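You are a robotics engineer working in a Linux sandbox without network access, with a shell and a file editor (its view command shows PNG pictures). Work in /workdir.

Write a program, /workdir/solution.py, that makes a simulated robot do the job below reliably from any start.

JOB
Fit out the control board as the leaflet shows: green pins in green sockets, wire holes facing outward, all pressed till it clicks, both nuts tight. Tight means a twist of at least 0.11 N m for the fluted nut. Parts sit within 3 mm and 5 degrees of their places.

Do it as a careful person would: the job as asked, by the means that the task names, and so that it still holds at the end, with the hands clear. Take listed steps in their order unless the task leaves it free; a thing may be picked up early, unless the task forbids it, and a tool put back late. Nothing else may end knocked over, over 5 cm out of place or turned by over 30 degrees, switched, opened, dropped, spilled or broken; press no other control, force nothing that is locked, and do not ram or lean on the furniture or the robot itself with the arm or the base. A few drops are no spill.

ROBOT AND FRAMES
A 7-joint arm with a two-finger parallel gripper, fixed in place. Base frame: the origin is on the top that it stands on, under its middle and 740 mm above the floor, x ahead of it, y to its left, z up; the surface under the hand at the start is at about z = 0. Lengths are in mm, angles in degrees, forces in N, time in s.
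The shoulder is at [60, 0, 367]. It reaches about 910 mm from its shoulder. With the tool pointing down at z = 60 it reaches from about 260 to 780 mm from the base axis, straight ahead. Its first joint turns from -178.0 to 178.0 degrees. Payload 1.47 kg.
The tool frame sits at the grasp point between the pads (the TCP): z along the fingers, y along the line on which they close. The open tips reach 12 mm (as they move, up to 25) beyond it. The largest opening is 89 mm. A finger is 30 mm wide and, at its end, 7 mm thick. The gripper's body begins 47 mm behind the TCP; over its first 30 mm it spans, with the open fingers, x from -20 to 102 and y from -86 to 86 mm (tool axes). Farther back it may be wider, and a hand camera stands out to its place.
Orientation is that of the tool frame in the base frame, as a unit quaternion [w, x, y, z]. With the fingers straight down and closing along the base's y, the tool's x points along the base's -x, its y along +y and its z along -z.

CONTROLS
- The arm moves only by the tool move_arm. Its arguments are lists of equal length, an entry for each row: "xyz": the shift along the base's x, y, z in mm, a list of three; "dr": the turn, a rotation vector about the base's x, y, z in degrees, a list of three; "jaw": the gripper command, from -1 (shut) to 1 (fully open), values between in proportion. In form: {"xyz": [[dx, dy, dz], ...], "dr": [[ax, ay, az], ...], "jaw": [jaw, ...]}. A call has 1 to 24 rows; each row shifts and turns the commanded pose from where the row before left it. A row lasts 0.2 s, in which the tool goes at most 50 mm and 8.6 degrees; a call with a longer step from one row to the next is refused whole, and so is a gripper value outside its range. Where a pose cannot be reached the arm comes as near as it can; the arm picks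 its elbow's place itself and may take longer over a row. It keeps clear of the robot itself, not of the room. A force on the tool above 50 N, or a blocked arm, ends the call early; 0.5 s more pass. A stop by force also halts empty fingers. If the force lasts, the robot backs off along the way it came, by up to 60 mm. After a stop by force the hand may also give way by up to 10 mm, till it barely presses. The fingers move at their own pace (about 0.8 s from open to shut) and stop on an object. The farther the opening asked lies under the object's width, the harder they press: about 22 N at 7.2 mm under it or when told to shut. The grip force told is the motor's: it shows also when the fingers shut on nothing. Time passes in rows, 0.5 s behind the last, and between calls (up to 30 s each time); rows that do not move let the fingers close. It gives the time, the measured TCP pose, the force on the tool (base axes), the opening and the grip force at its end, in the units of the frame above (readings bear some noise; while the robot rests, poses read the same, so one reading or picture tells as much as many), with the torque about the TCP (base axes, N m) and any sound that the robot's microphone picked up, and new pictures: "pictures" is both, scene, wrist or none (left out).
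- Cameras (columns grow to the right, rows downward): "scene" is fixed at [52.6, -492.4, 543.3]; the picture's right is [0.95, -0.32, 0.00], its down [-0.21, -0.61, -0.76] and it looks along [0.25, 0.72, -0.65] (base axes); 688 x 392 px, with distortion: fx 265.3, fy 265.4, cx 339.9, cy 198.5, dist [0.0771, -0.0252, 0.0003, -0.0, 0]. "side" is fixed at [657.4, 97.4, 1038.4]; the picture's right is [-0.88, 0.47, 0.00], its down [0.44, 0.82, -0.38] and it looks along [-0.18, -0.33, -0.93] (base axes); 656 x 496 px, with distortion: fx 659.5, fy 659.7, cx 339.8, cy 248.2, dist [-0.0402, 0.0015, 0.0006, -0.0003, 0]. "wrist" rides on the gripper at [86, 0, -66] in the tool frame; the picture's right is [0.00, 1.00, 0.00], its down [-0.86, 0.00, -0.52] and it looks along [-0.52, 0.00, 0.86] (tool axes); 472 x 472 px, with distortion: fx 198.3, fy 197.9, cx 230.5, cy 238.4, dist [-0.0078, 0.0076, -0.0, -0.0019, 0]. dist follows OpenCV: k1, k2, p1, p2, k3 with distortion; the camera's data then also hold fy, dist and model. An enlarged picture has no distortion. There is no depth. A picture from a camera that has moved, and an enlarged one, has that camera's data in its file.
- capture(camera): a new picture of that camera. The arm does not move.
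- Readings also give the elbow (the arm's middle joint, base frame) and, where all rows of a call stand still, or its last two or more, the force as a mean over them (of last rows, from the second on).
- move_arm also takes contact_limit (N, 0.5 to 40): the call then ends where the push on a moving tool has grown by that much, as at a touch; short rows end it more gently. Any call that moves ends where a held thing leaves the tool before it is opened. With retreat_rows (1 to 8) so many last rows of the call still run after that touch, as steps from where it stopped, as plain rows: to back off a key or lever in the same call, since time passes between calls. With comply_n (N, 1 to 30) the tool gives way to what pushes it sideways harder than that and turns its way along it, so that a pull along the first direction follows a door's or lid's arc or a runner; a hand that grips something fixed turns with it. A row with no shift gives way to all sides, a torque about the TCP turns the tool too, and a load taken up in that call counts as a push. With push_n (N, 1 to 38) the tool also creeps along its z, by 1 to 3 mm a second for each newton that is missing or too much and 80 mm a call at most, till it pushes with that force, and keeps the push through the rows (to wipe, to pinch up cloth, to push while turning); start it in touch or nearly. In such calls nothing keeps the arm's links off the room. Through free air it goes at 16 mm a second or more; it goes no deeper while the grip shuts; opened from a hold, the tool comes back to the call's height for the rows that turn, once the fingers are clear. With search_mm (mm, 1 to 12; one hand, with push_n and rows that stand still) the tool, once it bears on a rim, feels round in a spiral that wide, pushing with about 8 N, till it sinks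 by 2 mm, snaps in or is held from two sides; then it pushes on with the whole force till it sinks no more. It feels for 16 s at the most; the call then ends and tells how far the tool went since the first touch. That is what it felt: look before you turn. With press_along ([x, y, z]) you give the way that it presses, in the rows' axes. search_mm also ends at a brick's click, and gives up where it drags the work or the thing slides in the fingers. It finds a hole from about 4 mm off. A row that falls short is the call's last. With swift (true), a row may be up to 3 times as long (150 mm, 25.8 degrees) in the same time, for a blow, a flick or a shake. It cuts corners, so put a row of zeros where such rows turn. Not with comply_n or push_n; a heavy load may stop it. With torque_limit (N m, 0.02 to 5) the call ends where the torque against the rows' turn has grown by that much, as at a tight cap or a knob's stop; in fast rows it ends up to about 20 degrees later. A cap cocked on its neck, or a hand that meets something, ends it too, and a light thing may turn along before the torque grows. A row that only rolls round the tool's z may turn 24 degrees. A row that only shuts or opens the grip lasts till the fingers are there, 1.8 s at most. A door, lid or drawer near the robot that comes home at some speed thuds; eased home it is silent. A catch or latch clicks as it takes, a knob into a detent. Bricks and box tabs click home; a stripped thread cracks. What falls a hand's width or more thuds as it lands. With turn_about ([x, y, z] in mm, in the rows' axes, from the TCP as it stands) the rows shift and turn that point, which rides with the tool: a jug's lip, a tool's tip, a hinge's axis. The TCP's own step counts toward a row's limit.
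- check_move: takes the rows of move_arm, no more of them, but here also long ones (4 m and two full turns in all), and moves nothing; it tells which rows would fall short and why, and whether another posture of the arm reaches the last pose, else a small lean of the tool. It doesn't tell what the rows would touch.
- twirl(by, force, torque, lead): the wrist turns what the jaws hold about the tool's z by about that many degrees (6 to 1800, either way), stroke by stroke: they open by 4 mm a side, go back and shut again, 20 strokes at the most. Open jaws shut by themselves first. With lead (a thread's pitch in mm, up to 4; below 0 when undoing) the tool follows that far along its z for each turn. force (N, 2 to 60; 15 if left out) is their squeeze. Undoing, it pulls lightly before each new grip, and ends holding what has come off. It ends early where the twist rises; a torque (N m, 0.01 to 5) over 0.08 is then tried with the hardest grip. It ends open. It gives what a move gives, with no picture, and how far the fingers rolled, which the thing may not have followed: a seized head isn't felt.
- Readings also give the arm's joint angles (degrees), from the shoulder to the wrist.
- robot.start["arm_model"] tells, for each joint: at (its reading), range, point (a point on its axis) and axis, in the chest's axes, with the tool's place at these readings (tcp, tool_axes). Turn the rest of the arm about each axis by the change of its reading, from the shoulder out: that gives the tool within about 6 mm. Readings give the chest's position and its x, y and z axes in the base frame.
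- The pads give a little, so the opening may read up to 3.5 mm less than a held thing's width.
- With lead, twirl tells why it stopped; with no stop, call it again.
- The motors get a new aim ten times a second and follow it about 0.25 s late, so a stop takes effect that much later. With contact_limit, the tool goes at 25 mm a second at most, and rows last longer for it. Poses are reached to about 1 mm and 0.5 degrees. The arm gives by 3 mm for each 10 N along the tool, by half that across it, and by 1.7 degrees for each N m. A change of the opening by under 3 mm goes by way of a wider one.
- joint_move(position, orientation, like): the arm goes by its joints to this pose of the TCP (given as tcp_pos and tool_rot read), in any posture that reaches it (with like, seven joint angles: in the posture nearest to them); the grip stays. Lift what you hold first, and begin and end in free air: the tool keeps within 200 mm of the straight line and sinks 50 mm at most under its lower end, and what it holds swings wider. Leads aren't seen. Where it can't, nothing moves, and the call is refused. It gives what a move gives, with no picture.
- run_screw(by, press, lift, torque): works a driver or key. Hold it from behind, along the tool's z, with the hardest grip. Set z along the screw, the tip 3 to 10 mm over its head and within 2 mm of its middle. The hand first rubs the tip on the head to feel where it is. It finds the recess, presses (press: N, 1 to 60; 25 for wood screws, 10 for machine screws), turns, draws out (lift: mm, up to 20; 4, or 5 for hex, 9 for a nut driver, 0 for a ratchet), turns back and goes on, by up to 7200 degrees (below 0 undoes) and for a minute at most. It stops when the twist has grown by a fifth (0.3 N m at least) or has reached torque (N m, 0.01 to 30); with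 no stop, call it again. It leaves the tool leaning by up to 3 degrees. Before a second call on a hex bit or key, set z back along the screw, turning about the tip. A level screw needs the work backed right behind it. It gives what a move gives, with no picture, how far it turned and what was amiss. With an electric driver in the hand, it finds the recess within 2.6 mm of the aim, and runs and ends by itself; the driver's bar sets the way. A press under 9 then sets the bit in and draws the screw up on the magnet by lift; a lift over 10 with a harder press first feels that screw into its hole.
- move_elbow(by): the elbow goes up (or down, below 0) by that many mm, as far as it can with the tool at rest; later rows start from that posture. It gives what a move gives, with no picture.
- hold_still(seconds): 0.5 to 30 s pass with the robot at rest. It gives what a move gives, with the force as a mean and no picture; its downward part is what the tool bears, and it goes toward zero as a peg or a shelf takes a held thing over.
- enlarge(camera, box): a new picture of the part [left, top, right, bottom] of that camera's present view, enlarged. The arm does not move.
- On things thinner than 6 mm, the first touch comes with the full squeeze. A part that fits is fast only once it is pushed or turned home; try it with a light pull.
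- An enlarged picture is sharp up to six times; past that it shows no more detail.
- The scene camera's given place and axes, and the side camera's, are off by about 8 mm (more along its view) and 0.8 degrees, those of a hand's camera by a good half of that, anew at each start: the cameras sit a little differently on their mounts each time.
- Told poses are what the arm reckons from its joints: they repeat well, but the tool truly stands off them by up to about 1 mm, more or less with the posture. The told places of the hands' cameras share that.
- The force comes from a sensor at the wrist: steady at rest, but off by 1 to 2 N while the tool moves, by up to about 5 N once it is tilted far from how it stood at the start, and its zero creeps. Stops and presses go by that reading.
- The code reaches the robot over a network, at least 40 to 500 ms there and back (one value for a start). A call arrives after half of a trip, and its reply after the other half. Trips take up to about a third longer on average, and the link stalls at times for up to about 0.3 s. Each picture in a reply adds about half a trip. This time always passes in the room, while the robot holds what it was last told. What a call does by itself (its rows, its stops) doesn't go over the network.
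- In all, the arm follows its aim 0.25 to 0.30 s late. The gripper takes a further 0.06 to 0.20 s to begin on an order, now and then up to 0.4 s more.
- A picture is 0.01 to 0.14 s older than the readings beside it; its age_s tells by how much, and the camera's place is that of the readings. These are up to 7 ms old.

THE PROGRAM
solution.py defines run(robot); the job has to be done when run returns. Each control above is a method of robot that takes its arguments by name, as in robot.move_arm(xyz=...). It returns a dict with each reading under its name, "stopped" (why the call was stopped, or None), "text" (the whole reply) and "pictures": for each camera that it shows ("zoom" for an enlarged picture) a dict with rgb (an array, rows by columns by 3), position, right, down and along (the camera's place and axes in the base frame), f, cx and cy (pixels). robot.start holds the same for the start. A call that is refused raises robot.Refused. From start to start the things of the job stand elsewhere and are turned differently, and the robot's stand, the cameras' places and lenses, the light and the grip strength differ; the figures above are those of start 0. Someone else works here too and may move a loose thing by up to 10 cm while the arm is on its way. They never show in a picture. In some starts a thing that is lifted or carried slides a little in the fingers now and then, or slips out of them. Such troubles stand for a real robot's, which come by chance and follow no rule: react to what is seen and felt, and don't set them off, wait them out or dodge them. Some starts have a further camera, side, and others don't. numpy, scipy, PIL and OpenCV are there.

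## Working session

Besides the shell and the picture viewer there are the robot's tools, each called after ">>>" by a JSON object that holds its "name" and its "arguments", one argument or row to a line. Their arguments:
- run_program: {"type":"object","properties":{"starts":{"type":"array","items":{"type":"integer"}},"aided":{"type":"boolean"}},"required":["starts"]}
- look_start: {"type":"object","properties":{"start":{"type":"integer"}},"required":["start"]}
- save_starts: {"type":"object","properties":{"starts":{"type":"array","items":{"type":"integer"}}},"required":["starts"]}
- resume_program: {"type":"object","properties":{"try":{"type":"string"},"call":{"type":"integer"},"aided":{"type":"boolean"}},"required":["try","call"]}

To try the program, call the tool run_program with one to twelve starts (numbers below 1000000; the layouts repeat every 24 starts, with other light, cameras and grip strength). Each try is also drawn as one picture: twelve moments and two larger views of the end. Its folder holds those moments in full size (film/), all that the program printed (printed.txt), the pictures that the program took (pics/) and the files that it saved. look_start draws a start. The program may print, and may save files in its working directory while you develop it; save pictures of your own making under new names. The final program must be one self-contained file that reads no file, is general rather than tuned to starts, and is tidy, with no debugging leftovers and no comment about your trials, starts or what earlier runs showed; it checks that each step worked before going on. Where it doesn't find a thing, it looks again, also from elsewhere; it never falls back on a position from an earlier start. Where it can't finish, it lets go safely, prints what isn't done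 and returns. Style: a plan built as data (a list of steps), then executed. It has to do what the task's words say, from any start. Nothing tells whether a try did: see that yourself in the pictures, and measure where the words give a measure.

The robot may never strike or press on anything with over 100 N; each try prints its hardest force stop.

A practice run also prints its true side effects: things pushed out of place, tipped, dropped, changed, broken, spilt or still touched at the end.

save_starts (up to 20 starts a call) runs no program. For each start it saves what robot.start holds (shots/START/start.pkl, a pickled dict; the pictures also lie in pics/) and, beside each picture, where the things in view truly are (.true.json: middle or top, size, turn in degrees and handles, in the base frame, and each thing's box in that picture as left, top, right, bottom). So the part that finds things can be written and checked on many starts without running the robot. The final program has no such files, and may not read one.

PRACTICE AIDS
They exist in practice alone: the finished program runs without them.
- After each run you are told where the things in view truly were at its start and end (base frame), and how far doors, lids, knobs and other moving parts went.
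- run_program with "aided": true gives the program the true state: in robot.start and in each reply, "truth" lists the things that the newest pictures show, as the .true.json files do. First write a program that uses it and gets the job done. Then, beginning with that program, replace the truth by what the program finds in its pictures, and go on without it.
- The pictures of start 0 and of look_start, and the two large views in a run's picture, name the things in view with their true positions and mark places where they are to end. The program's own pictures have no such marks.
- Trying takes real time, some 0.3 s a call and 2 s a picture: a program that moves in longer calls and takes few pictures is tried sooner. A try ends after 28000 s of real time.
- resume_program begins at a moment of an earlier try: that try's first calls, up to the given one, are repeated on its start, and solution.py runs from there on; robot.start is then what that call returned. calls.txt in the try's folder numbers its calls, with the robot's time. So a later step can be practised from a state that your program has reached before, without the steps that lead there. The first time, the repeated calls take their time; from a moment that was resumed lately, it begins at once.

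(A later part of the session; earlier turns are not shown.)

```bash
cd /workdir && cat lg.py; W=200 python3 lg.py 028_start0 325 420 b | cut -c1-220
```

```text
import sys,re
L=open(f'runs/{sys.argv[1]}/log.txt').read().split('\n'); a,b=int(sys.argv[2]),int(sys.argv[3]); brief=len(sys.argv)>4
n=0
for l in L:
    m=re.match(r'\[(\d+)\]',l)
    if m: n=int(m[1])
    if a<=n<=b:
        if re.search(r"move_arm (1 |2 \{'contact_limit': 4\}) ?t .* j\s*$",l) and (brief or 'contact' in l): continue
        if brief and re.search(r"(move_arm|joint_move) .* j\s*(\[.*\])?\s*$",l): continue
        l=re.sub(r"\{'contact_limit': ([\d.]+)\}",r"c\1",l).replace('move_arm','m').replace('joint_move','J').replace(', ',' ')
        print(re.sub(r' +',' ',l)[:int(__import__('os').environ.get('W',170))])
[325] sight BOARD d [ 0.16 -0.02 -0. ] [ 0.01 0.02 -0.02] q 0.77 a 0.80
[327] slide [0. 0. 0.] pitch 0.0 gain 0.000 n 457 1.7s
[327] -- check_hold TRUE extruder driver d [ 0.55 0.95 -0.54] yaw 176.0 tilt 0 2s
[328] sight BOARD d [-0.07 0.16 -0. ] [-0.05 -0. 0.01] q 0.71 a 0.73
[331] -- line_up home 53.8 12s
[332] m 19 c9 t 418.8 [401.1 -253.0 54.4] F [0.1 0.8 -0.1] w 9.0 22.4 j stopped in row 16: TOUCH {'heard': 'snap'} 
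[333] m 1 t 420.4 [401.0 -253.3 54.4] F [0.7 0.7 -0.2] w 16.0 0.1 j {'heard': 'pop'} 
[339] sight BOARD d [-0.71 0.2 -0. ] [ 0. -0.07 -0. ] q 0.77 a 0.73
[343] m 22 c14 t 440.2 [399.9 -254.7 64.5] F [0.4 0.6 0.5] w 0.0 17.2 j stopped in row 20: TOUCH 
[344] m 14 c20 t 443.1 [399.5 -254.8 64.5] F [-0.3 1.2 1.0] w 0.0 16.9 j stopped in row 11: TOUCH 
[346] !! attempt TROUBLE the part did not click home
[350] sight BOARD d [ 0.44 -0.3 -0.28] [-0.1 -0.04 -0.01] q 0.78 a 0.67
[350] -- recover 3s
[355] sight BOARD d [-0.25 0.47 0.01] [ 0.02 -0.04 0.02] q 0.73 a 0.72
[356] sight EXTRUDER_DRIVER d [-0.14 0.04 0. ] [ 0. -0. -0.2] q 0.85 a 0.52
[356] search EXTRUDER_DRIVER 1 at [ 426.65 -255.58 29.48] yaw 176 tilt 0 q 0.85 a 0.52 0.6s
[356] sight EXTRUDER_DRIVER d [ 0.27 -0.25 1.36] [ 0.17 0.04 -0.01] q 0.86 a 0.52
[356] -- look_again flip q 0.85/0.83 a 0.52/0.24 yaw 176 TRUE extruder driver d [1.38 0.55 0.66] yaw 176.0 tilt 0 2s
[356] -- standing_in True 5s
[360] sight BOARD d [-0.05 -0.03 0.01] [-0.01 -0.06 -0. ] q 0.79 a 0.74
[363] m 22 c14 t 471.4 [426.6 -255.2 64.4] F [0.0 1.2 0.2] w 0.0 15.3 j stopped in row 20: TOUCH {'heard': 'snap'} 
[366] sight BOARD d [ 0.06 -0.01 -0. ] [-0.02 -0.06 -0. ] q 0.77 a 0.72
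[367] sight EXTRUDER_DRIVER d [-0.22 0.09 0.12] [ 0.14 0.4 -0.14] q 0.83 a 0.61
[367] -- height_seen 0.1 flip q 0.83/0.77 a 0.62/0.27 TRUE extruder driver d [ 1.18 0.63 -0.32] yaw 176.0 tilt 0 3s
[367] -- attempt DONE driver in E0 18s
[372] sight BOARD d [-0.14 0.25 -0.01] [-0.02 -0.06 0.03] q 0.71 a 0.74
[373] sight EXTRUDER_DRIVER d [-0.07 0.06 0. ] [-0. 0. -0.24] q 0.81 a 0.53
[373] search EXTRUDER_DRIVER 1 at [ 399.7 -253.46 29.31] yaw 176 tilt 0 q 0.80 a 0.52 0.5s
[373] sight EXTRUDER_DRIVER d [ 0.03 -0.04 0.21] [-0.1 0.13 0.03] q 0.80 a 0.52
[373] -- look_again flip q 0.80/0.79 a 0.53/0.25 yaw 176 TRUE extruder driver d [ 1.3 0.46 -0.28] yaw 176.0 tilt 0 2s
[373] -- standing_in True 5s
[377] sight BOARD d [-0.09 -0.19 -0. ] [-0.01 -0.06 -0.03] q 0.77 a 0.74
[381] m 22 c14 t 498.1 [400.1 -254.1 64.6] F [0.2 0.7 0.0] w 0.0 18.2 j stopped in row 20: TOUCH 
[382] m 14 c20 t 501.0 [400.1 -254.1 64.6] F [-0.2 1.0 0.6] w 0.0 16.1 j stopped in row 12: TOUCH 
[384] !! attempt TROUBLE the part did not click home
[388] sight BOARD d [ 0.27 -0.3 -0.16] [-0.06 -0.04 -0.01] q 0.79 a 0.68
[388] -- recover 3s
[388] -- standing_in False 0s
[388] -- choose driver in E1: at [ 400.02 -253.98 29.15] lean 0/0 w 13.9 cost 0.3 0s
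[392] sight BOARD d [ 0.62 0.14 -0. ] [-0.1 0.04 0.07] q 0.73 a 0.77
[393] sight EXTRUDER_DRIVER d [ 0.12 0.1 -0. ] [ 0. -0. -0.17] q 0.80 a 0.75
[393] search EXTRUDER_DRIVER 1 at [ 400.87 -253.85 29.17] yaw 176 tilt 0 q 0.86 a 0.75 0.6s
[393] sight EXTRUDER_DRIVER d [ 0.33 -0. -0.71] [ 0.22 -0.18 0.1 ] q 0.86 a 0.75
[393] -- look_again flip q 0.80/0.73 a 0.75/0.37 yaw 176 TRUE extruder driver d [ 0.24 0.84 -0.36] yaw 176.0 tilt 0 2s
[395] sight EXTRUDER_DRIVER d [ 0.06 0.03 -0. ] [ 0. -0. -0.11] q 0.83 a 0.78
[395] -- look_again flip q 0.83/0.78 a 0.78/0.47 yaw 176 TRUE extruder driver d [ 0.18 0.81 -0.36] yaw 176.0 tilt 0 1s
[401] sight EXTRUDER_DRIVER d [-0.01 0.26 -0. ] [-0. -0. 0.02] q 0.82 a 0.68
[401] -- close_on vs plan [-0.22 0.26 0. 0. -0.04 -0.02] marks 325 z 18.4 TRUE extruder driver d [ 0.17 0.3 -0.36] yaw 176.0 tilt 0 4s
[402] m 6 c8 t 531.2 [400.8 -253.9 55.2] F [0.0 1.2 1.6] w 14.1 16.4 j stopped in row 2: TOUCH {'heard': 'pop'} 
[402] !! attempt TROUBLE the extruder driver did not come up with the hand
[406] slide [-0.86 0. 0.84] pitch -1.5 gain 0.022 n 325 0.6s
[406] -- check_hold TRUE extruder driver d [ 0.81 0.23 -0.33] yaw 0.0 tilt 0 1s
[409] m 13 c2.5 t 549.0 [564.2 -20.8 36.3] F [0.4 0.6 -0.4] w 14.1 16.4 j stopped in row 11: TOUCH 
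[413] sight EXTRUDER_DRIVER d [-0.89 0.49 -0. ] [-0. 0. -0.16] q 0.84 a 0.64
[413] search EXTRUDER_DRIVER 1 at [563.23 -20.7 11.34] yaw -0 tilt 0 q 0.84 a 0.63 0.5s
[413] sight EXTRUDER_DRIVER d [-0.23 0. -0.47] [ 0.01 0.06 -0.06] q 0.85 a 0.63
[413] -- look_again flip q 0.84/0.77 a 0.64/0.35 yaw -0 TRUE extruder driver d [ 0.69 0.71 -0.5 ] yaw 0.0 tilt 0 2s
[413] -- set_down 12s
[417] sight BOARD d [-0.74 0.02 -0.27] [-0.08 -0.05 -0.05] q 0.79 a 0.70
[417] -- recover 18s
```

```bash
cd /workdir && W=200 python3 lg.py 028_start0 290 340 | cut -c1-200; W=200 python3 lg.py 028_start0 420 700 b | grep -E "TROUBLE|DONE|heard|choose" | cut -c1-200
```

```text
[290] sight BOARD d [ 0.52 0.2 -0. ] [-0.01 0.03 0.04] q 0.77 a 0.81
[291] m 17 c4 t 350.0 [428.6 -256.0 66.6] F [0.8 0.3 -0.5] w 9.0 21.9 j 
[292] slide [0. 0. 0.] pitch 0.0 gain 0.000 n 469 1.1s
[292] -- check_hold TRUE extruder driver d [ 0.78 0.81 -0.49] yaw 176.0 tilt 0 2s
[293] sight BOARD d [-0.01 -0.47 0.02] [-0.08 0.05 -0.03] q 0.68 a 0.70
[295] -- line_up home 53.8 11s
[296] m 19 c9 t 356.9 [428.2 -256.7 59.9] F [0.4 1.0 1.0] w 9.0 21.8 j stopped in row 12: TOUCH 
[297] m 1 t 357.7 [427.5 -256.3 60.0] F [0.8 0.2 -0.1] w 9.0 21.6 j 
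[298] slide [0. 0. 0.] pitch 0.0 gain 0.000 n 439 1.0s
[298] -- check_hold TRUE extruder driver d [ 1.48 0.42 -0.8 ] yaw 176.0 tilt 0 2s
[299] m 6 {'push_n': 9 'press_along': [0 0 -1]} t 360.7 [428.6 -256.9 59.8] F [-1.2 0.7 7.7] w 9.0 22.0 j 
[300] m 1 t 361.6 [428.7 -256.7 58.9] F [-0.2 0.4 5.8] w 9.0 21.7 j 
[301] slide [0. 0. 0.] pitch 0.5 gain 0.000 n 435 1.6s
[301] -- check_hold TRUE extruder driver d [ 0.92 0.6 -0.64] yaw 176.0 tilt 1 2s
[302] m 4 {'push_n': 9 'press_along': [0 0 -1] 'search_mm': 1.5} t 368.6 [428.2 -255.2 53.9] F [-0.5 1.3 -1.0] w 9.3 22.1 j stopped in row 4: it sank and bears again or is held from two sides {'the to
[303] m 1 t 369.7 [428.6 -256.8 55.5] F [-0.8 -0.5 0.0] w 15.7 0.0 j 
[304] m 7 c8 t 371.7 [428.8 -255.5 80.0] F [0.7 0.2 -0.4] w 16.0 0.1 j 
[305] m 4 t 373.2 [428.8 -255.5 144.9] F [0.6 0.4 -0.6] w 16.0 0.0 j 
[306] sight BOARD d [-0.19 0.34 -0.01] [0. 0.01 0.02] q 0.78 a 0.81
[307] sight EXTRUDER_DRIVER d [ 0.04 -0.13 0.07] [-0.06 0.2 0.61] q 0.80 a 0.62
[307] -- height_seen 0.1 flip q 0.80/0.76 a 0.62/0.19 TRUE extruder driver d [ 0.86 1.04 -0.35] yaw 177.0 tilt 0 3s
[307] -- attempt DONE driver in E0 49s
[307] -- standing_in False 0s
[307] -- choose driver in E1: at [328.73 -57.26 11.49] lean 0/0 w 8.9 cost 0.4 0s
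[308] J t 379.9 [329.0 -56.8 126.0] F [0.6 0.3 -0.6] w 16.0 0.1 j [-13 -10 1 168 1 21 97] 
[309] m 1 t 380.7 [329.0 -56.9 126.0] F [0.7 0.2 -0.6] w 16.0 0.1 j 
[310] m 1 t 381.6 [329.0 -56.9 126.0] F [0.6 0.1 -0.7] w 16.0 0.2 j 
[311] sight EXTRUDER_DRIVER d [-0.12 0.58 -0. ] [-0. -0. 0.69] q 0.79 a 0.55
[311] search EXTRUDER_DRIVER 1 at [328.64 -56.65 11.39] yaw -19 tilt 0 q 0.79 a 0.54 0.5s
[311] sight EXTRUDER_DRIVER d [ 0.18 0.6 -1.5 ] [-0.08 0.04 -0.11] q 0.81 a 0.54
[311] -- look_again flip q 0.79/0.74 a 0.55/0.12 yaw -18 TRUE extruder driver d [ 0.39 -0.32 -0.49] yaw -19.0 tilt 0 2s
[312] m 14 c4 t 386.2 [329.1 -57.0 65.2] F [0.6 0.3 -0.4] w 16.0 0.1 j 
[313] sight EXTRUDER_DRIVER d [ 0.02 -0.21 -0. ] [ 0. -0. -0.1] q 0.86 a 0.54
[313] -- look_again flip q 0.86/0.83 a 0.54/0.09 yaw -18 TRUE extruder driver d [ 0.37 -0.11 -0.48] yaw -19.0 tilt 0 1s
[314] m 7 c4 t 389.1 [329.3 -57.8 39.1] F [0.6 0.8 -0.4] w 16.0 0.1 j 
[317] m 5 c2.5 t 392.9 [328.3 -57.4 36.2] F [0.6 0.5 -0.1] w 16.0 0.1 j 
[318] m 1 t 394.1 [328.3 -57.4 36.2] F [0.6 0.6 -0.2] w 9.0 21.9 j 
[319] sight EXTRUDER_DRIVER d [0.16 0.31 0. ] [-0. 0.01 -0.08] q 0.67 a 0.56
[319] -- close_on vs plan [-0.42 -0.05 -0.16 -0. -0.07 0.08] marks 457 z 0.5 TRUE extruder driver d [ 1.22 0.25 -0.49] yaw -19.0 tilt 0 4s
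[320] m 6 c8 t 396.5 [328.3 -57.5 55.7] F [0.9 0.3 -0.5] w 9.0 21.9 j 
[321] m 6 t 398.3 [327.6 -56.5 127.0] F [1.0 0.4 -0.3] w 9.0 21.8 j 
[322] J t 403.6 [400.4 -254.0 143.7] F [0.4 0.6 -0.5] w 9.0 22.3 j [ -39 11 2 138 -1 31 -122] 
[323] m 1 t 404.5 [400.5 -254.0 143.7] F [0.4 0.3 -0.2] w 9.0 21.9 j 
[324] slide [0. 0. 0.] pitch 0.0 gain 0.000 n 457 0.9s
[324] -- check_hold TRUE extruder driver d [ 0.37 1.18 -0.22] yaw 176.0 tilt 0 1s
[325] sight BOARD d [ 0.16 -0.02 -0. ] [ 0.01 0.02 -0.02] q 0.77 a 0.80
[326] m 17 c4 t 410.2 [400.4 -251.9 67.1] F [0.7 0.6 -0.6] w 9.0 21.8 j 
[327] slide [0. 0. 0.] pitch 0.0 gain 0.000 n 457 1.7s
[327] -- check_hold TRUE extruder driver d [ 0.55 0.95 -0.54] yaw 176.0 tilt 0 2s
[328] sight BOARD d [-0.07 0.16 -0. ] [-0.05 -0. 0.01] q 0.71 a 0.73
[331] -- line_up home 53.8 12s
[332] m 19 c9 t 418.8 [401.1 -253.0 54.4] F [0.1 0.8 -0.1] w 9.0 22.4 j stopped in row 16: TOUCH {'heard': 'snap'} 
[333] m 1 t 420.4 [401.0 -253.3 54.4] F [0.7 0.7 -0.2] w 16.0 0.1 j {'heard': 'pop'} 
[334] m 7 c8 t 422.5 [401.2 -253.3 79.3] F [0.6 0.6 -0.4] w 16.0 0.1 j 
[335] m 4 t 423.9 [400.0 -253.4 144.3] F [0.4 0.6 -0.5] w 16.0 0.0 j 
[336] m 1 t 425.2 [400.1 -253.4 144.3] F [0.6 0.8 -0.5] w 0.0 17.2 j 
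[337] J t 427.9 [400.5 -253.9 154.5] F [0.5 0.2 -0.8] w 0.0 17.1 j [-35 9 -1 138 0 32 -32] 
[338] m 1 t 428.8 [400.6 -253.9 154.5] F [0.6 0.0 -0.4] w 0.0 17.5 j 
[339] sight BOARD d [-0.71 0.2 -0. ] [ 0. -0.07 -0. ] q 0.77 a 0.73
[340] m 18 c4 t 433.5 [400.5 -253.8 73.1] F [0.2 0.7 -0.6] w 0.0 17.6 j 
[435] -- attempt DONE driver in E0 19s
[435] -- choose driver in E1: at [563.31 -20.71 11.5 ] lean 0/0 w 8.9 cost 0.4 0s
[462] m 19 c9 t 631.6 [400.2 -253.5 55.2] F [0.6 0.9 -0.3] w 9.0 21.1 j stopped in row 16: TOUCH {'heard': 'snap'} 
[463] m 1 t 633.2 [400.0 -254.6 55.3] F [0.3 0.9 -0.9] w 16.0 0.0 j {'heard': 'pop'} 
[476] !! attempt TROUBLE the part did not click home
[494] m 22 c14 t 685.3 [426.3 -255.0 64.3] F [-0.3 0.9 0.5] w 0.0 15.2 j stopped in row 21: TOUCH {'heard': 'snap'} 
[498] -- attempt DONE driver in E0 18s
[515] !! attempt TROUBLE the part did not click home
[519] -- choose driver in E1: at [ 399.45 -254.4 29.14] lean 0/0 w 13.9 cost 0.3 0s
[533] m 6 c8 t 744.8 [401.2 -255.3 58.6] F [-1.5 1.0 7.2] w 14.1 16.5 j stopped in row 2: TOUCH {'heard': 'pop'} 
[533] !! attempt TROUBLE the extruder driver did not come up with the hand
[559] -- attempt DONE driver in E0 21s
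[565] -- choose driver in E1: at [ 399.67 -255.43 34.22] lean 0/0 w 13.9 cost 0.3 0s
[590] m 19 c9 t 830.3 [400.9 -253.7 53.4] F [3.3 -0.4 -1.3] w 14.1 16.7 j stopped in row 16: TOUCH {'heard': 'snap'} 
[595] -- attempt DONE driver in E1 44s
[595] -- choose terminal block in IN: at [481.22 -73.08 12.09] lean 0/0 w 11.9 cost 0.2 0s
[632] m 23 c14 t 902.0 [529.9 -211.5 63.8] F [-0.4 0.4 0.1] w 0.0 17.2 j stopped in row 23: TOUCH {'heard': 'snap'} 
[636] -- attempt DONE terminal block in IN 45s
[636] -- choose terminal block in BED: at [ 111.58 -178.03 12.1 ] lean 30/30 w 11.9 cost 1.6 0s
[686] m 24 c14 t 978.1 [500.6 -209.1 63.9] F [0.1 0.6 -0.1] w 0.0 16.0 j stopped in row 24: TOUCH {'heard': 'snap'} 
[690] -- attempt DONE terminal block in BED 51s
[690] -- choose terminal block in HOT: at [291.74 -45.38 12.1 ] lean 15/15 w 11.9 cost 0.5 0s
```

```bash
cd /workdir && cat src/c_models.py; ls runs/028_start0 | head -20; ls runs/028_start0/ | grep v03[0-4]
```

```text
# ---------------------------------------------------------------- the kit
# Each part has its origin in the middle of its underside and the board's axes when fitted:
# x from the IN socket toward the radio, y toward the power supply.

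BENCH_TOP, BOARD_LEVEL, PCB_TOP, POCKET_TOP, STUD_TOP = 0.5, 0.35, 15.6, 24.6, 61.0
DRIVER_SOCKETS = [(x, -9, 24.1) for x in (-54, -27, 0, 27, 54)]
TERMINAL_SOCKETS = [(x, -60) for x in (-74, -44, -14)]
FUSE_SOCKETS = [(x, -60) for x in (16, 40)]
RADIO_SOCKET = (70, -60, 25.0)
STUDS = [(-80, -9), (80, -9)]
VENT_PITCH = 6.63
PIN_ROWS = (("green", -6.35), ("black", 6.35))


def board_body():
    solids = [slab("mint", 200, 180, 5, 0, 5.8), box("pcb", 0, -33, 183.6, 99.8, PCB_TOP - 1.6, PCB_TOP),
              box("mint", 0, 58.8, 169.2, 51.3, 5.8, 35.2), box("white", 0, 58.8, 169.2, 51.3, 35.2, 35.7)]
    for x, y, top in DRIVER_SOCKETS + [RADIO_SOCKET]:
        solids.append(box("white", x, y, 22.6, 26.6, PCB_TOP, PCB_TOP + 0.02))
        solids += [box(colour, x + row, y, 4.95, 22.5, PCB_TOP, top) for colour, row in PIN_ROWS]
    for colour, (x, y) in zip(("green", "green", "orange"), TERMINAL_SOCKETS):
        solids.append(box(colour, x, y, 15.6, 11.6, PCB_TOP, POCKET_TOP, bore=box(colour, x, y, 11.3, 7.3, PCB_TOP, POCKET_TOP)))
    solids += [box("black", x, y, 6.6, 20.5, PCB_TOP, POCKET_TOP) for x, y in FUSE_SOCKETS]
    solids += [box("black", x, -39, width, 8, PCB_TOP, 16.9) for x, width in ((-60, 12), (-30, 8), (2, 14), (55, 10))]
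    solids += [disc("white", x, 11, 5.9, 20.9, 21.4, 12) for x in (-40.5, -13.5, 13.5, 40.5)]
    solids += [disc("metal", x, y, 5, PCB_TOP, STUD_TOP, 8) for x, y in STUDS]
    solids += [disc("black", -23.05 + VENT_PITCH * i, 45 + 10.4 * j, 4.7, 35.7, 35.72, 8) for i in range(16) for j in range(4)]
    return Body(solids)


def pin_headers():
    solids = []
    for colour, row in PIN_ROWS:
        solids += [box(colour, row, 0, 3.9, 20.2, 6.1, 8.6), box(colour, row, 0, 3.2, 20.4, 10.2, 10.26)]
        solids += [box("yellow", row, 2.54 * (k - 3.5), 0.8, 0.8, 0, 6.1) for k in range(8)]
    return solids


def driver_body(colour):
    fins = [box(colour, 2.65 * k, 0, 0.95, 13.9, 12.3, 22) for k in (-1.5, -0.5, 0.5, 1.5)]
    return Body([box(colour, 0, 0, 16.7, 20.4, 8.6, 10.2), box(colour, 0, 0, 8.9, 13.9, 10.2, 12.3)] + fins + pin_headers())


def radio_body():
    aerial = [box("yellow", 0, y, 8, 0.75, 10.2, 10.25) for y in (6.3, 8.3, 10.3)]
    return Body([box("white", 0, 0, 16.6, 24.9, 8.6, 10.2), box("metal", 0, -3.3, 9, 15.1, 10.2, 13.4)] + aerial + pin_headers())


def terminal_body(colour):
    screws = [disc("metal", x, 1.5, 3.65, 23, 23.2, 12) for x in (-3.8, 3.8)]
    holes = [box("black", x, -5.95, 4.5, 0.2, 12, 18) for x in (-3.8, 3.8)]
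    return Body([box(colour, 0, 0, 15.4, 11.9, 8, 23, bevel=0.6), box(colour, 0, 0, 10.4, 6.4, 0, 8)] + screws + holes)


def fuse_body(colour):
    return Body([box(colour, 0, 0, 5, 18.8, 6.7, 19, bevel=0.45)] + [box("metal", 0, y, 0.7, 5.3, 0, 6.7) for y in (-4.7, 4.7)])


def spacer_body():
    return Body([disc("yellow", 0, 0, 14, 0, 31.6, 24, bore=disc("yellow", 0, 0, 5.5, 0, 31.6, 16))])


def nut_body():
    flutes = [disc("black", 8.76 * np.cos(a), 8.76 * np.sin(a), 4, 0, 11, 10) for a in np.radians(np.arange(0, 360, 36))]
    ring = disc("yellow", 0, 0, 8.5, 11, 11.05, 16, bore=disc("yellow", 0, 0, 5.1, 11, 11.05, 16))
    return Body([disc("black", 0, 0, 19, 0, 11), ring] + flutes)


def fan_body():
    return Body([slab("black", 40, 40, 3, 0, 10), disc("yellow", 0, 0, 18.5, 10, 10.1, 24)])


def bracket_body():
    solids = [slab("lime", 45.8, 45.8, 1, 0, 8, bore=disc("lime", 0, 0, 31.9, 0, 8, 24))]
    for side in (-1, 1):
        solids.append(box("lime", side * 54.5, 0, 69, 17.9, 0, 8, bore=disc("lime", side * 80, 0, 5.7, 0, 8, 12)))
        for other in (-1, 1):
            solids += [box("lime", side * 17.55, other * 21.55, 10.7, 2.7, 8, 13), box("lime", side * 21.55, other * 17.55, 2.7, 10.7, 8, 13)]
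    return Body(solids)


# ---------------------------------------------------------------- the hand

FULL_OPENING = 89.0
TOOL_DOWN = turn(y=180)
CAMERA_PLACE = [86, 0, -66]


def tip_reach(opening):
    """How far the fingertips stand out beyond the TCP."""
    return np.sqrt(55.0 ** 2 - (opening / 2 - 9.4) ** 2) - 30.0


def fingertip_height(tool, opening):
    return apply(tool, list(product((-15, 15), (-opening / 2 - 7, opening / 2 + 7), [tip_reach(opening)])))[:, 2].min()


def fingers_body(opening):
    def plate(width, corner, inner, outer, short):
        arc = np.radians(np.linspace(0, 90, 5))
        end = tip_reach(opening) - short
        outline = [(width / 2 - corner * (1 - np.cos(a)), end - corner * (1 - np.sin(a))) for a in arc] + [(width / 2, end - 38)]
        return [Solid("black", [(sx * x, side * (opening / 2 + y), z) for sx in (-1, 1) for y in (inner, outer) for x, z in outline])
                for side in (-1, 1)]

    return Body(plate(30, 3, 0, 2, 1.4) + plate(32, 4, 2, 6.95, 0) + plate(16.3, 7, 6.95, 13.7, 7.8))


def hand_boxes(width, opening):
    """Boxes (low and high corner, tool frame) round the hand while its fingers go from an opening to a width."""
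    tip, inner, outer = tip_reach(width), width / 2 + 1.2, opening / 2
    halves = [(15.3, inner, outer + 7, -26, tip), (8.2, inner, outer + 13.7, -26, tip - 7.8),
              (12, inner, outer + 20, -45, -10), (12, 0, outer + 36, -50, -24)]
    boxes = [[(-x, min(side * a, side * b), back), (x, max(side * a, side * b), front)]
             for x, a, b, back, front in halves for side in (-1, 1)]
    knuckle = 62 + 0.3 * opening
    boxes += [[(-12, -knuckle, -82), (12, knuckle, -38)], [(-29, -55, -85), (29, 55, -44)], [(-41, -56, -250), (41, 56, -80)],
              [(72, -17, -104), (113, 17, -60)], [(30, -13, -132), (100, 13, -82)], [(-60, -28, -126), (-30, 28, -79)]]
    return np.array(boxes, float)


calls.txt
film
film.png
log.txt
pics
printed.txt
s0206.pkl
s0209.pkl
s0233.pkl
s0236.pkl
s0261.pkl
s0264.pkl
s0289.pkl
s0292.pkl
s0298.pkl
s0301.pkl
s0324.pkl
s0327.pkl
s0406.pkl
s0452.pkl
v0301_slide.jpg
v0306_BOARD.jpg
v0307_EXTRUDER_DRIVER.jpg
v0311_EXTRUDER_DRIVER.jpg
v0311_s_EXTRUDER_DRIVER.jpg
v0313_EXTRUDER_DRIVER.jpg
v0319_EXTRUDER_DRIVER.jpg
v0324_slide.jpg
v0325_BOARD.jpg
v0327_slide.jpg
v0328_BOARD.jpg
v0339_BOARD.jpg
```

```bash
cd /workdir && cat runs/028_start2/printed.txt | head -40; grep -nE "TROUBLE|DONE|choose" runs/028_start2/log.txt | cut -c1-170
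```

```text
driver in X: the axis driver is not where it was expected
terminal block in BED: the hand was stopped: stopped in row 2: the force on the tool changed by as much as was asked; the commanded pose now lies on the row's line, as far along as the tool got
fuse in 15A: the part did not click home
fuse in 10A: the part did not click home
second spacer: the part found no way in
second spacer: the part found no way in
second spacer: the part found no way in
second spacer: the part found no way in
second spacer: the part found no way in
second spacer: the part found no way in
second spacer: the arm did not get there: the held thing left the tool; the commanded pose is now the measured one
first nut: the arm did not get there: the held thing left the tool; the commanded pose is now the measured one
Stopped: DEV TIME CAP.
Not done: second nut, fan
real 2447 s
155:[187] -- choose driver in X: at [ 77.23 520.42  11.5 ] lean 0/0 w 13.9 cost 0.3  0s
165:[193] !! look_again TROUBLE the axis driver is not where it was expected
166:[193] !! attempt TROUBLE the axis driver is not where it was expected
185:[207] -- choose driver in X: at [ 78.89 580.22  11.52] lean 0/0 w 13.9 cost 0.3  0s
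224:[236] -- attempt DONE driver in X 37s
226:[236] -- choose driver in Y: at [403.14 552.86  11.49] lean 0/0 w 8.9 cost 0.3  0s
265:[265] -- attempt DONE driver in Y 38s
267:[265] -- choose driver in Z: at [319.69 753.12  11.45] lean 30/30 w 13.9 cost 1.8  0s
311:[299] -- attempt DONE driver in Z 45s
313:[299] -- choose driver in E0: at [138.66 584.77  11.47] lean 0/0 w 8.9 cost 0.5  0s
351:[327] -- attempt DONE driver in E0 35s
353:[327] -- choose driver in E1: at [315.73 586.82  11.49] lean 0/0 w 8.9 cost 0.4  0s
391:[355] -- attempt DONE driver in E1 38s
393:[355] -- choose terminal block in IN: at [293.76 104.01  12.09] lean 15/15 w 15.4 cost 0.6  0s
445:[395] -- attempt DONE terminal block in IN 48s
447:[395] -- choose terminal block in BED: at [ 65.08 221.69  12.09] lean 30/30 w 11.9 cost 2.0  0s
478:[418] !! line_up TROUBLE the hand was stopped: stopped in row 2: the force on the tool changed by as much as was asked; the commanded pose now lies on the row's line,
479:[418] !! attempt TROUBLE the hand was stopped: stopped in row 2: the force on the tool changed by as much as was asked; the commanded pose now lies on the row's line,
504:[435] -- choose terminal block in BED: at [ 63.85 221.56  11.91] lean 30/30 w 11.9 cost 1.7 STAGE 0s
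545:[465] -- choose terminal block in BED: at [ 55.72 579.71  12.1 ] lean 0/0 w 11.9 cost 0.4  0s
604:[512] -- attempt DONE terminal block in BED 81s
606:[512] -- choose terminal block in HOT: at [272.04 186.34  12.09] lean 0/0 w 11.9 cost 0.4  0s
666:[559] -- attempt DONE terminal block in HOT 57s
668:[559] -- choose fuse in 15A: at [141.27 503.11   2.99] lean 0/0 w 18.8 cost 0.7 STAGE 0s
707:[587] -- choose fuse in 15A: at [210.7  479.63  42.6 ] lean 60/30 w 18.8 cost 3.9  0s
764:[633] !! attempt TROUBLE the part did not click home
779:[643] -- choose fuse in 15A: at [223.08 387.92  27.68] lean 0/0 w 18.8 cost 0.5  0s
835:[687] -- attempt DONE fuse in 15A 50s
837:[687] -- choose fuse in 10A: at [102.55 283.83   2.99] lean 60/60 w 19.0 cost 6.8 STAGE 1s
885:[724] -- choose fuse in 10A: at [211.23 482.49  42.65] lean 60/30 w 18.8 cost 3.9  0s
954:[781] !! attempt TROUBLE the part did not click home
969:[791] -- choose fuse in 10A: at [226.88 365.86  27.7 ] lean 0/0 w 18.8 cost 0.5  0s
1024:[834] -- attempt DONE fuse in 10A 53s
1026:[834] -- choose radio module: at [189.61 748.11   7.19] lean 45/45 w 16.6 cost 3.9 STAGE 0s
1067:[864] -- choose radio module: at [ 85.15 429.59   7.2 ] lean 0/0 w 16.6 cost 0.7  0s
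1106:[893] -- attempt DONE radio module 67s
1108:[893] -- choose first spacer: at [343.77 632.22  16.3 ] lean 0/0 w 14.0 cost 0.3  0s
1159:[931] -- attempt DONE first spacer 46s
1161:[931] -- choose second spacer: at [340.65 699.07  16.3 ] lean 15/15 w 14.0 cost 0.6  0s
1263:[1009] !! attempt TROUBLE the part found no way in
1286:[1024] -- choose second spacer: at [344.95 698.65  14.94] lean 16/15 w 14.0 cost 0.6  0s
1388:[1102] !! attempt TROUBLE the part found no way in
1413:[1119] -- choose second spacer: at [347.47 696.21  14.94] lean 16/15 w 14.0 cost 0.6  0s
1515:[1197] !! attempt TROUBLE the part found no way in
1540:[1214] -- choose second spacer: at [348.44 694.78  14.94] lean 16/15 w 14.0 cost 0.6  0s
1643:[1293] !! attempt TROUBLE the part found no way in
1668:[1310] -- choose second spacer: at [349.67 693.37  14.94] lean 16/15 w 14.0 cost 0.6  0s
1770:[1388] !! attempt TROUBLE the part found no way in
1793:[1403] -- choose second spacer: at [350.85 691.59  14.94] lean 16/15 w 14.0 cost 0.6  0s
1892:[1478] !! attempt TROUBLE the part found no way in
1917:[1495] -- choose second spacer: at [350.06 689.57  14.93] lean 16/15 w 14.0 cost 0.6  0s
1938:[1510] !! attempt TROUBLE the arm did not get there: the held thing left the tool; the commanded pose is now the measured one
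1955:[1522] -- choose second spacer: at [342.73 673.8    7.54] lean 60/30 w 14.0 cost 3.8  0s
1965:[1528] -- choose second spacer: at [345.09 675.55   4.01] lean 15/None w 32.3 cost -3.0 ROUGH 2s
2006:[1560] -- choose second spacer: at [ 84.7  446.14   7.48] lean 60/30 w 14.0 cost 3.7  0s
2057:[1599] -- attempt DONE second spacer 92s
2059:[1599] -- choose fan bracket: at [344.73 239.02   6.99] lean 0/0 w 45.8 cost 0.3  0s
2113:[1640] -- attempt DONE fan bracket 59s
2115:[1640] -- choose first nut: at [ 59.54 328.65   6.04] lean 0/0 w 20.7 cost 0.5  0s
2137:[1656] !! attempt TROUBLE the arm did not get there: the held thing left the tool; the commanded pose is now the measured one
2159:[1672] -- choose first nut: at [ 80.72 359.44   6.18] lean 0/0 w 20.7 cost 0.5  0s
2240:[1726] -- attempt DONE first nut 197s
2242:[1726] -- choose second nut: at [379.1   70.08   6.02] lean 0/0 w 20.7 cost 0.5  0s
```

```bash
cd /workdir && W=190 python3 lg.py 028_start2 931 1026
```

```text
[931] sight SPACER d [0.14 0.15 0.54] [ 0.62 -0.09 0.05] q 0.73 a 0.75
[931] -- height_seen 0.5 TRUE tall spacer d [-2.08 0.26 0.36] yaw 172.0 tilt 0 2s
[931] -- attempt DONE first spacer 46s
[931] -- standing_in False 0s
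[931] -- choose second spacer: at [340.65 699.07 16.3 ] lean 15/15 w 14.0 cost 0.6 0s
[932] J t 1490.2 [336.6 673.4 124.6] F [0.4 0.1 -1.0] w 20.8 0.2 j [ 66 56 2 71 4 39 162] 
[933] m 1 t 1491.2 [336.8 673.2 124.9] F [0.5 0.0 -0.5] w 20.8 0.1 j 
[934] m 1 t 1492.2 [336.8 673.2 124.8] F [0.4 0.2 -0.6] w 20.8 0.0 j 
[935] sight SPACER d [ 2.22 -0.15 -0. ] [-0. -0. 0.16] q 0.62 a 0.95
[935] search SPACER 1 at [342.72 699.07 16.2 ] yaw 61 tilt 0 q 0.66 a 0.94 0.3s
[935] sight SPACER d [ 0.26 1.34 -1.23] [ 0.63 -0.27 0.13] q 0.76 a 0.97
[935] -- look_again TRUE tall spacer d [-2.14 -2.25 0.94] yaw -126.0 tilt 0 1s
[936] m 14 c4 t 1496.7 [339.1 685.1 64.0] F [0.3 -0.2 -0.4] w 20.8 0.1 j 
[937] sight SPACER d [-0.03 0.8 -0.13] [-0.11 0.1 -0.27] q 0.77 a 0.96
[937] -- look_again TRUE tall spacer d [-2.11 -3.06 1.06] yaw -126.0 tilt 0 1s
[938] m 7 c4 t 1499.5 [340.6 693.0 38.3] F [0.5 0.0 -0.5] w 20.8 0.0 j 
[940] m 6 c2.5 t 1502.7 [342.0 693.1 35.6] F [0.3 0.0 -0.4] w 20.8 0.0 j 
[941] m 1 t 1504.1 [341.9 693.1 35.7] F [0.3 0.0 -0.4] w 14.0 19.1 j 
[942] sight SPACER d [-0.53 2.02 0. ] [-0. -0. -0.] q 0.46 a 0.58
[942] -- close_on vs plan [-1.93 0.83 0. 0. -0.01 0. ] marks 132 z -0.9 TRUE tall spacer d [-1.6 -4.92 1.06] yaw -127.0 tilt 0 3s
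[943] m 6 c8 t 1506.8 [342.7 693.5 56.2] F [0.3 0.2 -0.5] w 14.0 18.4 j 
[944] m 6 t 1508.8 [339.4 674.1 122.4] F [0.4 0.0 -0.6] w 14.0 19.0 j 
[945] J t 1511.8 [271.1 304.0 140.1] F [0.3 0.2 -0.9] w 14.0 18.9 j [ 36 0 22 160 24 5 147] 
[946] m 1 t 1512.8 [271.1 304.4 140.1] F [0.3 0.1 -0.7] w 14.0 19.3 j 
[947] slide [0. 0. 0.] pitch 0.0 gain 0.000 n 132 0.3s
[947] -- check_hold TRUE tall spacer d [-3.02 -4.62 0.75] yaw -140.0 tilt 1 1s
[948] sight BOARD d [-1.28 0.36 0.01] [-0.02 -0.13 0.06] q 0.71 a 0.84
[949] m 9 c4 t 1517.0 [276.0 320.9 104.7] F [0.3 0.1 -0.5] w 14.0 18.9 j 
[950] slide [0. 0. 0.] pitch 0.0 gain 0.000 n 132 0.3s
[950] -- check_hold TRUE tall spacer d [-2.81 -5.18 1.15] yaw -140.0 tilt 0 1s
[951] sight BOARD d [-0.17 -0.21 0. ] [-0.04 -0.11 0. ] q 0.69 a 0.81
[954] -- line_up home 52.3 10s
[955] m 24 c5 t 1524.2 [276.5 321.2 97.8] F [0.0 0.1 -0.6] w 14.0 19.2 j stopped in row 7: TOUCH 
[956] m 1 t 1525.2 [276.7 321.3 97.8] F [0.3 0.1 -0.7] w 14.0 19.3 j 
[957] slide [ 0.52 0. -0.32] pitch 0.5 gain 0.003 n 132 0.3s
[957] -- check_hold TRUE tall spacer d [-2.55 -4.67 1.21] yaw -140.0 tilt 0 1s
[958] m 6 {'push_n': 5 'press_along': [0 0 -1]} t 1527.9 [276.9 321.6 97.7] F [0.0 -0.2 3.2] w 14.0 19.4 j 
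[959] m 1 t 1528.9 [276.9 321.6 97.7] F [-0.1 -0.1 3.3] w 14.0 18.9 j 
[960] slide [0. 0. 0.] pitch 0.0 gain 0.000 n 132 0.3s
[960] -- check_hold TRUE tall spacer d [-2.73 -4.13 1.19] yaw -140.0 tilt 0 1s
[961] m 4 {'push_n': 5 'press_along': [0 0 -1] 'search_mm': 1.5} t 1539.0 [276.9 325.2 51.0] F [0.0 0.4 -0.6] w 14.0 18.7 j stopped in row 4: it sank and bears again or is held from two side
[962] m 6 c2.5 t 1540.4 [276.9 325.3 51.0] F [0.2 0.4 -0.4] w 14.0 19.4 j stopped in row 3: TOUCH 
[963] sight BOARD d [-0.01 -0.26 0. ] [-0.02 -0.09 0.08] q 0.69 a 0.66
[964] m 1 t 1542.3 [277.0 325.3 51.0] F [0.1 0.3 -0.5] w 14.0 19.7 j 
[965] slide [-0.23 0. 0.19] pitch -0.5 gain 0.012 n 67 0.1s
[965] -- check_hold TRUE tall spacer d [-2.97 -4.67 1.65] yaw -140.0 tilt 1 1s
[966] m 24 c8 t 1548.5 [277.1 324.9 97.1] F [0.5 0.5 -0.8] w 14.0 19.3 j 
[967] m 8 c8 t 1550.8 [276.7 325.2 111.5] F [0.1 0.3 -0.5] w 14.0 19.2 j 
[968] slide [0. 0. 0.] pitch 0.0 gain 0.000 n 132 0.2s
[968] -- check_hold TRUE tall spacer d [-3.01 -4.38 1.21] yaw -140.0 tilt 1 1s
[969] sight BOARD d [0.12 0.34 0.01] [-0.04 -0.15 -0.08] q 0.73 a 0.83
[970] m 3 c4 t 1553.8 [276.0 321.4 105.2] F [0.1 0.2 -0.5] w 14.0 18.9 j 
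[971] slide [0. 0. 0.] pitch 0.0 gain 0.000 n 132 0.3s
[971] -- check_hold TRUE tall spacer d [-2.98 -4.86 1.66] yaw -140.0 tilt 1 1s
[972] sight BOARD d [-0.1 -0.36 0. ] [-0.04 -0.1 0. ] q 0.70 a 0.82
[974] -- line_up home 52.3 7s
[975] m 24 c5 t 1560.2 [277.0 320.5 97.7] F [0.5 0.3 -0.5] w 14.0 19.0 j stopped in row 7: TOUCH 
[976] m 1 t 1561.2 [276.9 320.4 97.7] F [0.4 0.4 -0.3] w 14.0 19.1 j 
[977] slide [0.05 0. 0.06] pitch 0.5 gain 0.001 n 132 0.3s
[977] -- check_hold TRUE tall spacer d [-2.83 -4.82 1.29] yaw -140.0 tilt 1 1s
[978] m 6 {'push_n': 5 'press_along': [0 0 -1]} t 1563.9 [277.3 320.8 97.6] F [-0.2 -0.9 6.2] w 14.0 19.3 j 
[979] m 1 t 1565.0 [277.3 320.8 97.6] F [-0.2 -1.0 6.2] w 14.0 19.2 j 
[980] slide [0. 0. 0.] pitch 0.0 gain 0.000 n 132 0.3s
[980] -- check_hold TRUE tall spacer d [-2.43 -4.37 1.33] yaw -140.0 tilt 0 1s
[981] m 4 {'push_n': 5 'press_along': [0 0 -1] 'search_mm': 2} t 1574.9 [276.8 324.6 51.1] F [0.1 0.5 -0.8] w 14.0 18.8 j stopped in row 4: it sank and bears again or is held from two sides 
[982] m 6 c2.5 t 1576.3 [277.0 324.7 51.1] F [0.0 0.3 -0.4] w 14.0 18.9 j stopped in row 3: TOUCH 
[983] sight BOARD d [-0.07 0.19 0.01] [-0.04 -0.14 0.02] q 0.70 a 0.66
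[984] m 1 t 1578.2 [277.0 324.8 51.1] F [0.0 0.2 -0.4] w 14.0 19.4 j 
[985] slide [-2.91 0. 2.13] pitch -1.5 gain 0.044 n 66 0.1s
[985] -- check_hold TRUE tall spacer d [-3.14 -4.45 1.52] yaw -140.0 tilt 0 1s
[986] m 24 c8 t 1584.3 [276.7 324.3 97.3] F [0.1 0.1 -0.5] w 14.0 19.1 j 
[987] m 8 c8 t 1586.7 [277.2 324.6 110.9] F [0.0 0.1 -0.6] w 14.0 18.5 j 
[988] slide [0. 0. 0.] pitch 0.0 gain 0.000 n 132 0.2s
[988] -- check_hold TRUE tall spacer d [-3. -3.88 0.8 ] yaw -140.0 tilt 0 1s
[989] sight BOARD d [-0.16 -0.14 0.01] [-0.05 -0.13 -0.02] q 0.72 a 0.83
[990] m 3 c4 t 1589.7 [276.1 321.0 105.2] F [0.2 0.2 -0.2] w 14.0 19.2 j 
[991] slide [0.05 0. 0.06] pitch 0.0 gain 0.000 n 132 0.3s
[991] -- check_hold TRUE tall spacer d [-3.14 -4.28 1.54] yaw -140.0 tilt 1 1s
[992] sight BOARD d [-0.04 0.18 0. ] [-0.03 -0.09 0.02] q 0.71 a 0.81
[996] -- line_up home 52.2 9s
[997] m 24 c5 t 1598.0 [276.9 320.7 97.8] F [0.3 0.3 -0.6] w 14.0 19.3 j stopped in row 6: TOUCH 
[998] m 1 t 1599.0 [276.8 320.6 97.8] F [0.4 0.1 -0.5] w 14.0 19.2 j 
[999] slide [0. 0. 0.] pitch 0.0 gain 0.000 n 132 0.2s
[999] -- check_hold TRUE tall spacer d [-2.28 -4.7 0.94] yaw -140.0 tilt 1 1s
[1000] m 6 {'push_n': 5 'press_along': [0 0 -1]} t 1601.7 [277.3 321.1 97.7] F [-0.8 -0.8 6.3] w 14.0 19.0 j 
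[1001] m 1 t 1602.7 [277.4 321.2 97.6] F [-0.6 -0.4 6.2] w 14.0 19.7 j 
[1002] slide [0. 0. 0.] pitch 0.0 gain 0.000 n 132 0.3s
[1002] -- check_hold TRUE tall spacer d [-2.77 -4.36 1.27] yaw -140.0 tilt 0 1s
[1003] m 4 {'push_n': 5 'press_along': [0 0 -1] 'search_mm': 3} t 1612.6 [276.6 324.7 51.2] F [0.0 -0.1 0.0] w 14.0 19.1 j stopped in row 4: it sank and bears again or is held from two sides
[1004] m 6 c2.5 t 1613.9 [276.6 324.9 51.2] F [-0.2 0.0 0.0] w 14.0 19.5 j stopped in row 2: TOUCH 
[1005] sight BOARD d [ 0.07 -0.36 -0. ] [ 0. -0.03 0.07] q 0.68 a 0.65
[1006] m 1 t 1615.8 [276.7 325.0 51.2] F [0.0 0.1 -0.3] w 14.0 19.5 j 
[1007] slide [0. 0. 0.] pitch 0.0 gain 0.000 n 67 0.1s
[1007] -- check_hold TRUE tall spacer d [-3.15 -4.33 1.77] yaw -140.0 tilt 1 1s
[1008] m 24 c8 t 1621.9 [276.3 324.8 96.9] F [0.2 0.4 -0.6] w 14.0 19.2 j 
[1009] m 8 c8 t 1624.3 [276.8 325.1 111.3] F [0.1 0.3 -0.6] w 14.0 18.9 j 
[1009] !! attempt TROUBLE the part found no way in
[1010] m 6 c8 t 1626.3 [276.8 324.8 134.6] F [0.1 0.3 -0.6] w 14.0 19.5 j 
[1011] J t 1629.2 [338.8 672.9 122.3] F [0.2 0.1 -0.8] w 14.0 19.7 j [ 65 56 2 72 3 38 163] 
[1012] m 1 t 1630.2 [339.0 672.6 122.6] F [0.2 0.2 -0.7] w 14.0 18.9 j 
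[1013] slide [0.05 0. 0.06] pitch 0.0 gain 0.002 n 132 0.3s
[1013] -- check_hold TRUE tall spacer d [-1.89 -4.35 1.09] yaw -127.0 tilt 0 1s
[1014] m 15 c4 t 1634.7 [342.2 690.9 55.4] F [-0.2 0.0 -0.4] w 14.0 18.9 j 
[1015] m 4 c4 t 1636.2 [342.4 691.0 41.5] F [0.2 0.2 -0.6] w 14.0 19.4 j 
[1016] m 14 c2.5 t 1639.2 [342.6 691.5 35.8] F [0.2 0.3 0.0] w 14.0 19.0 j stopped in row 11: TOUCH 
[1017] m 1 t 1640.6 [342.6 691.5 35.7] F [0.3 0.1 -0.6] w 20.8 0.1 j 
[1018] m 7 c8 t 1642.8 [341.2 684.6 60.2] F [0.4 0.2 -0.6] w 20.8 0.0 j 
[1019] m 4 t 1644.4 [340.2 672.2 122.7] F [0.2 0.2 -0.6] w 20.8 0.1 j 
[1020] sight SPACER d [ 1.85 -2.4 -0. ] [-0. -0. 0.14] q 0.74 a 0.97
[1020] search SPACER 1 at [344.81 697.31 16.2 ] yaw -4 tilt 0 q 0.68 a 0.96 0.2s
[1020] sight SPACER d [-0.26 -0.17 0.16] [-0.05 0.64 -0.26] q 0.75 a 0.96
[1020] -- look_again TRUE tall spacer d [-1.95 -1.65 1.06] yaw -127.0 tilt 0 1s
[1020] -- set_down 10s
[1021] J t 1649.5 [275.2 434.0 255.6] F [0.4 0.1 -0.6] w 20.8 0.0 j [ 58 -1 5 136 0 30 0] 
[1022] m 1 t 1650.7 [275.4 434.2 255.5] F [0.5 0.2 -0.6] w 20.8 0.2 j 
[1023] m 1 t 1652.5 [275.4 434.2 255.4] F [0.3 0.3 -0.6] w 88.4 0.1 j 
[1024] sight BOARD d [-0.42 0.96 0.02] [ 0. -0.06 -0.2 ] q 0.78 a 0.65
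[1024] -- recover 14s
[1024] -- standing_in False 0s
[1024] -- choose second spacer: at [344.95 698.65 14.94] lean 16/15 w 14.0 cost 0.6 0s
[1025] J t 1658.0 [340.7 671.2 123.2] F [0.2 0.5 -0.6] w 88.4 0.0 j [ 65 56 2 72 3 38 162] 
[1026] m 1 t 1659.0 [340.6 671.0 123.1] F [-0.1 0.5 -0.4] w 88.4 0.1 j 
```

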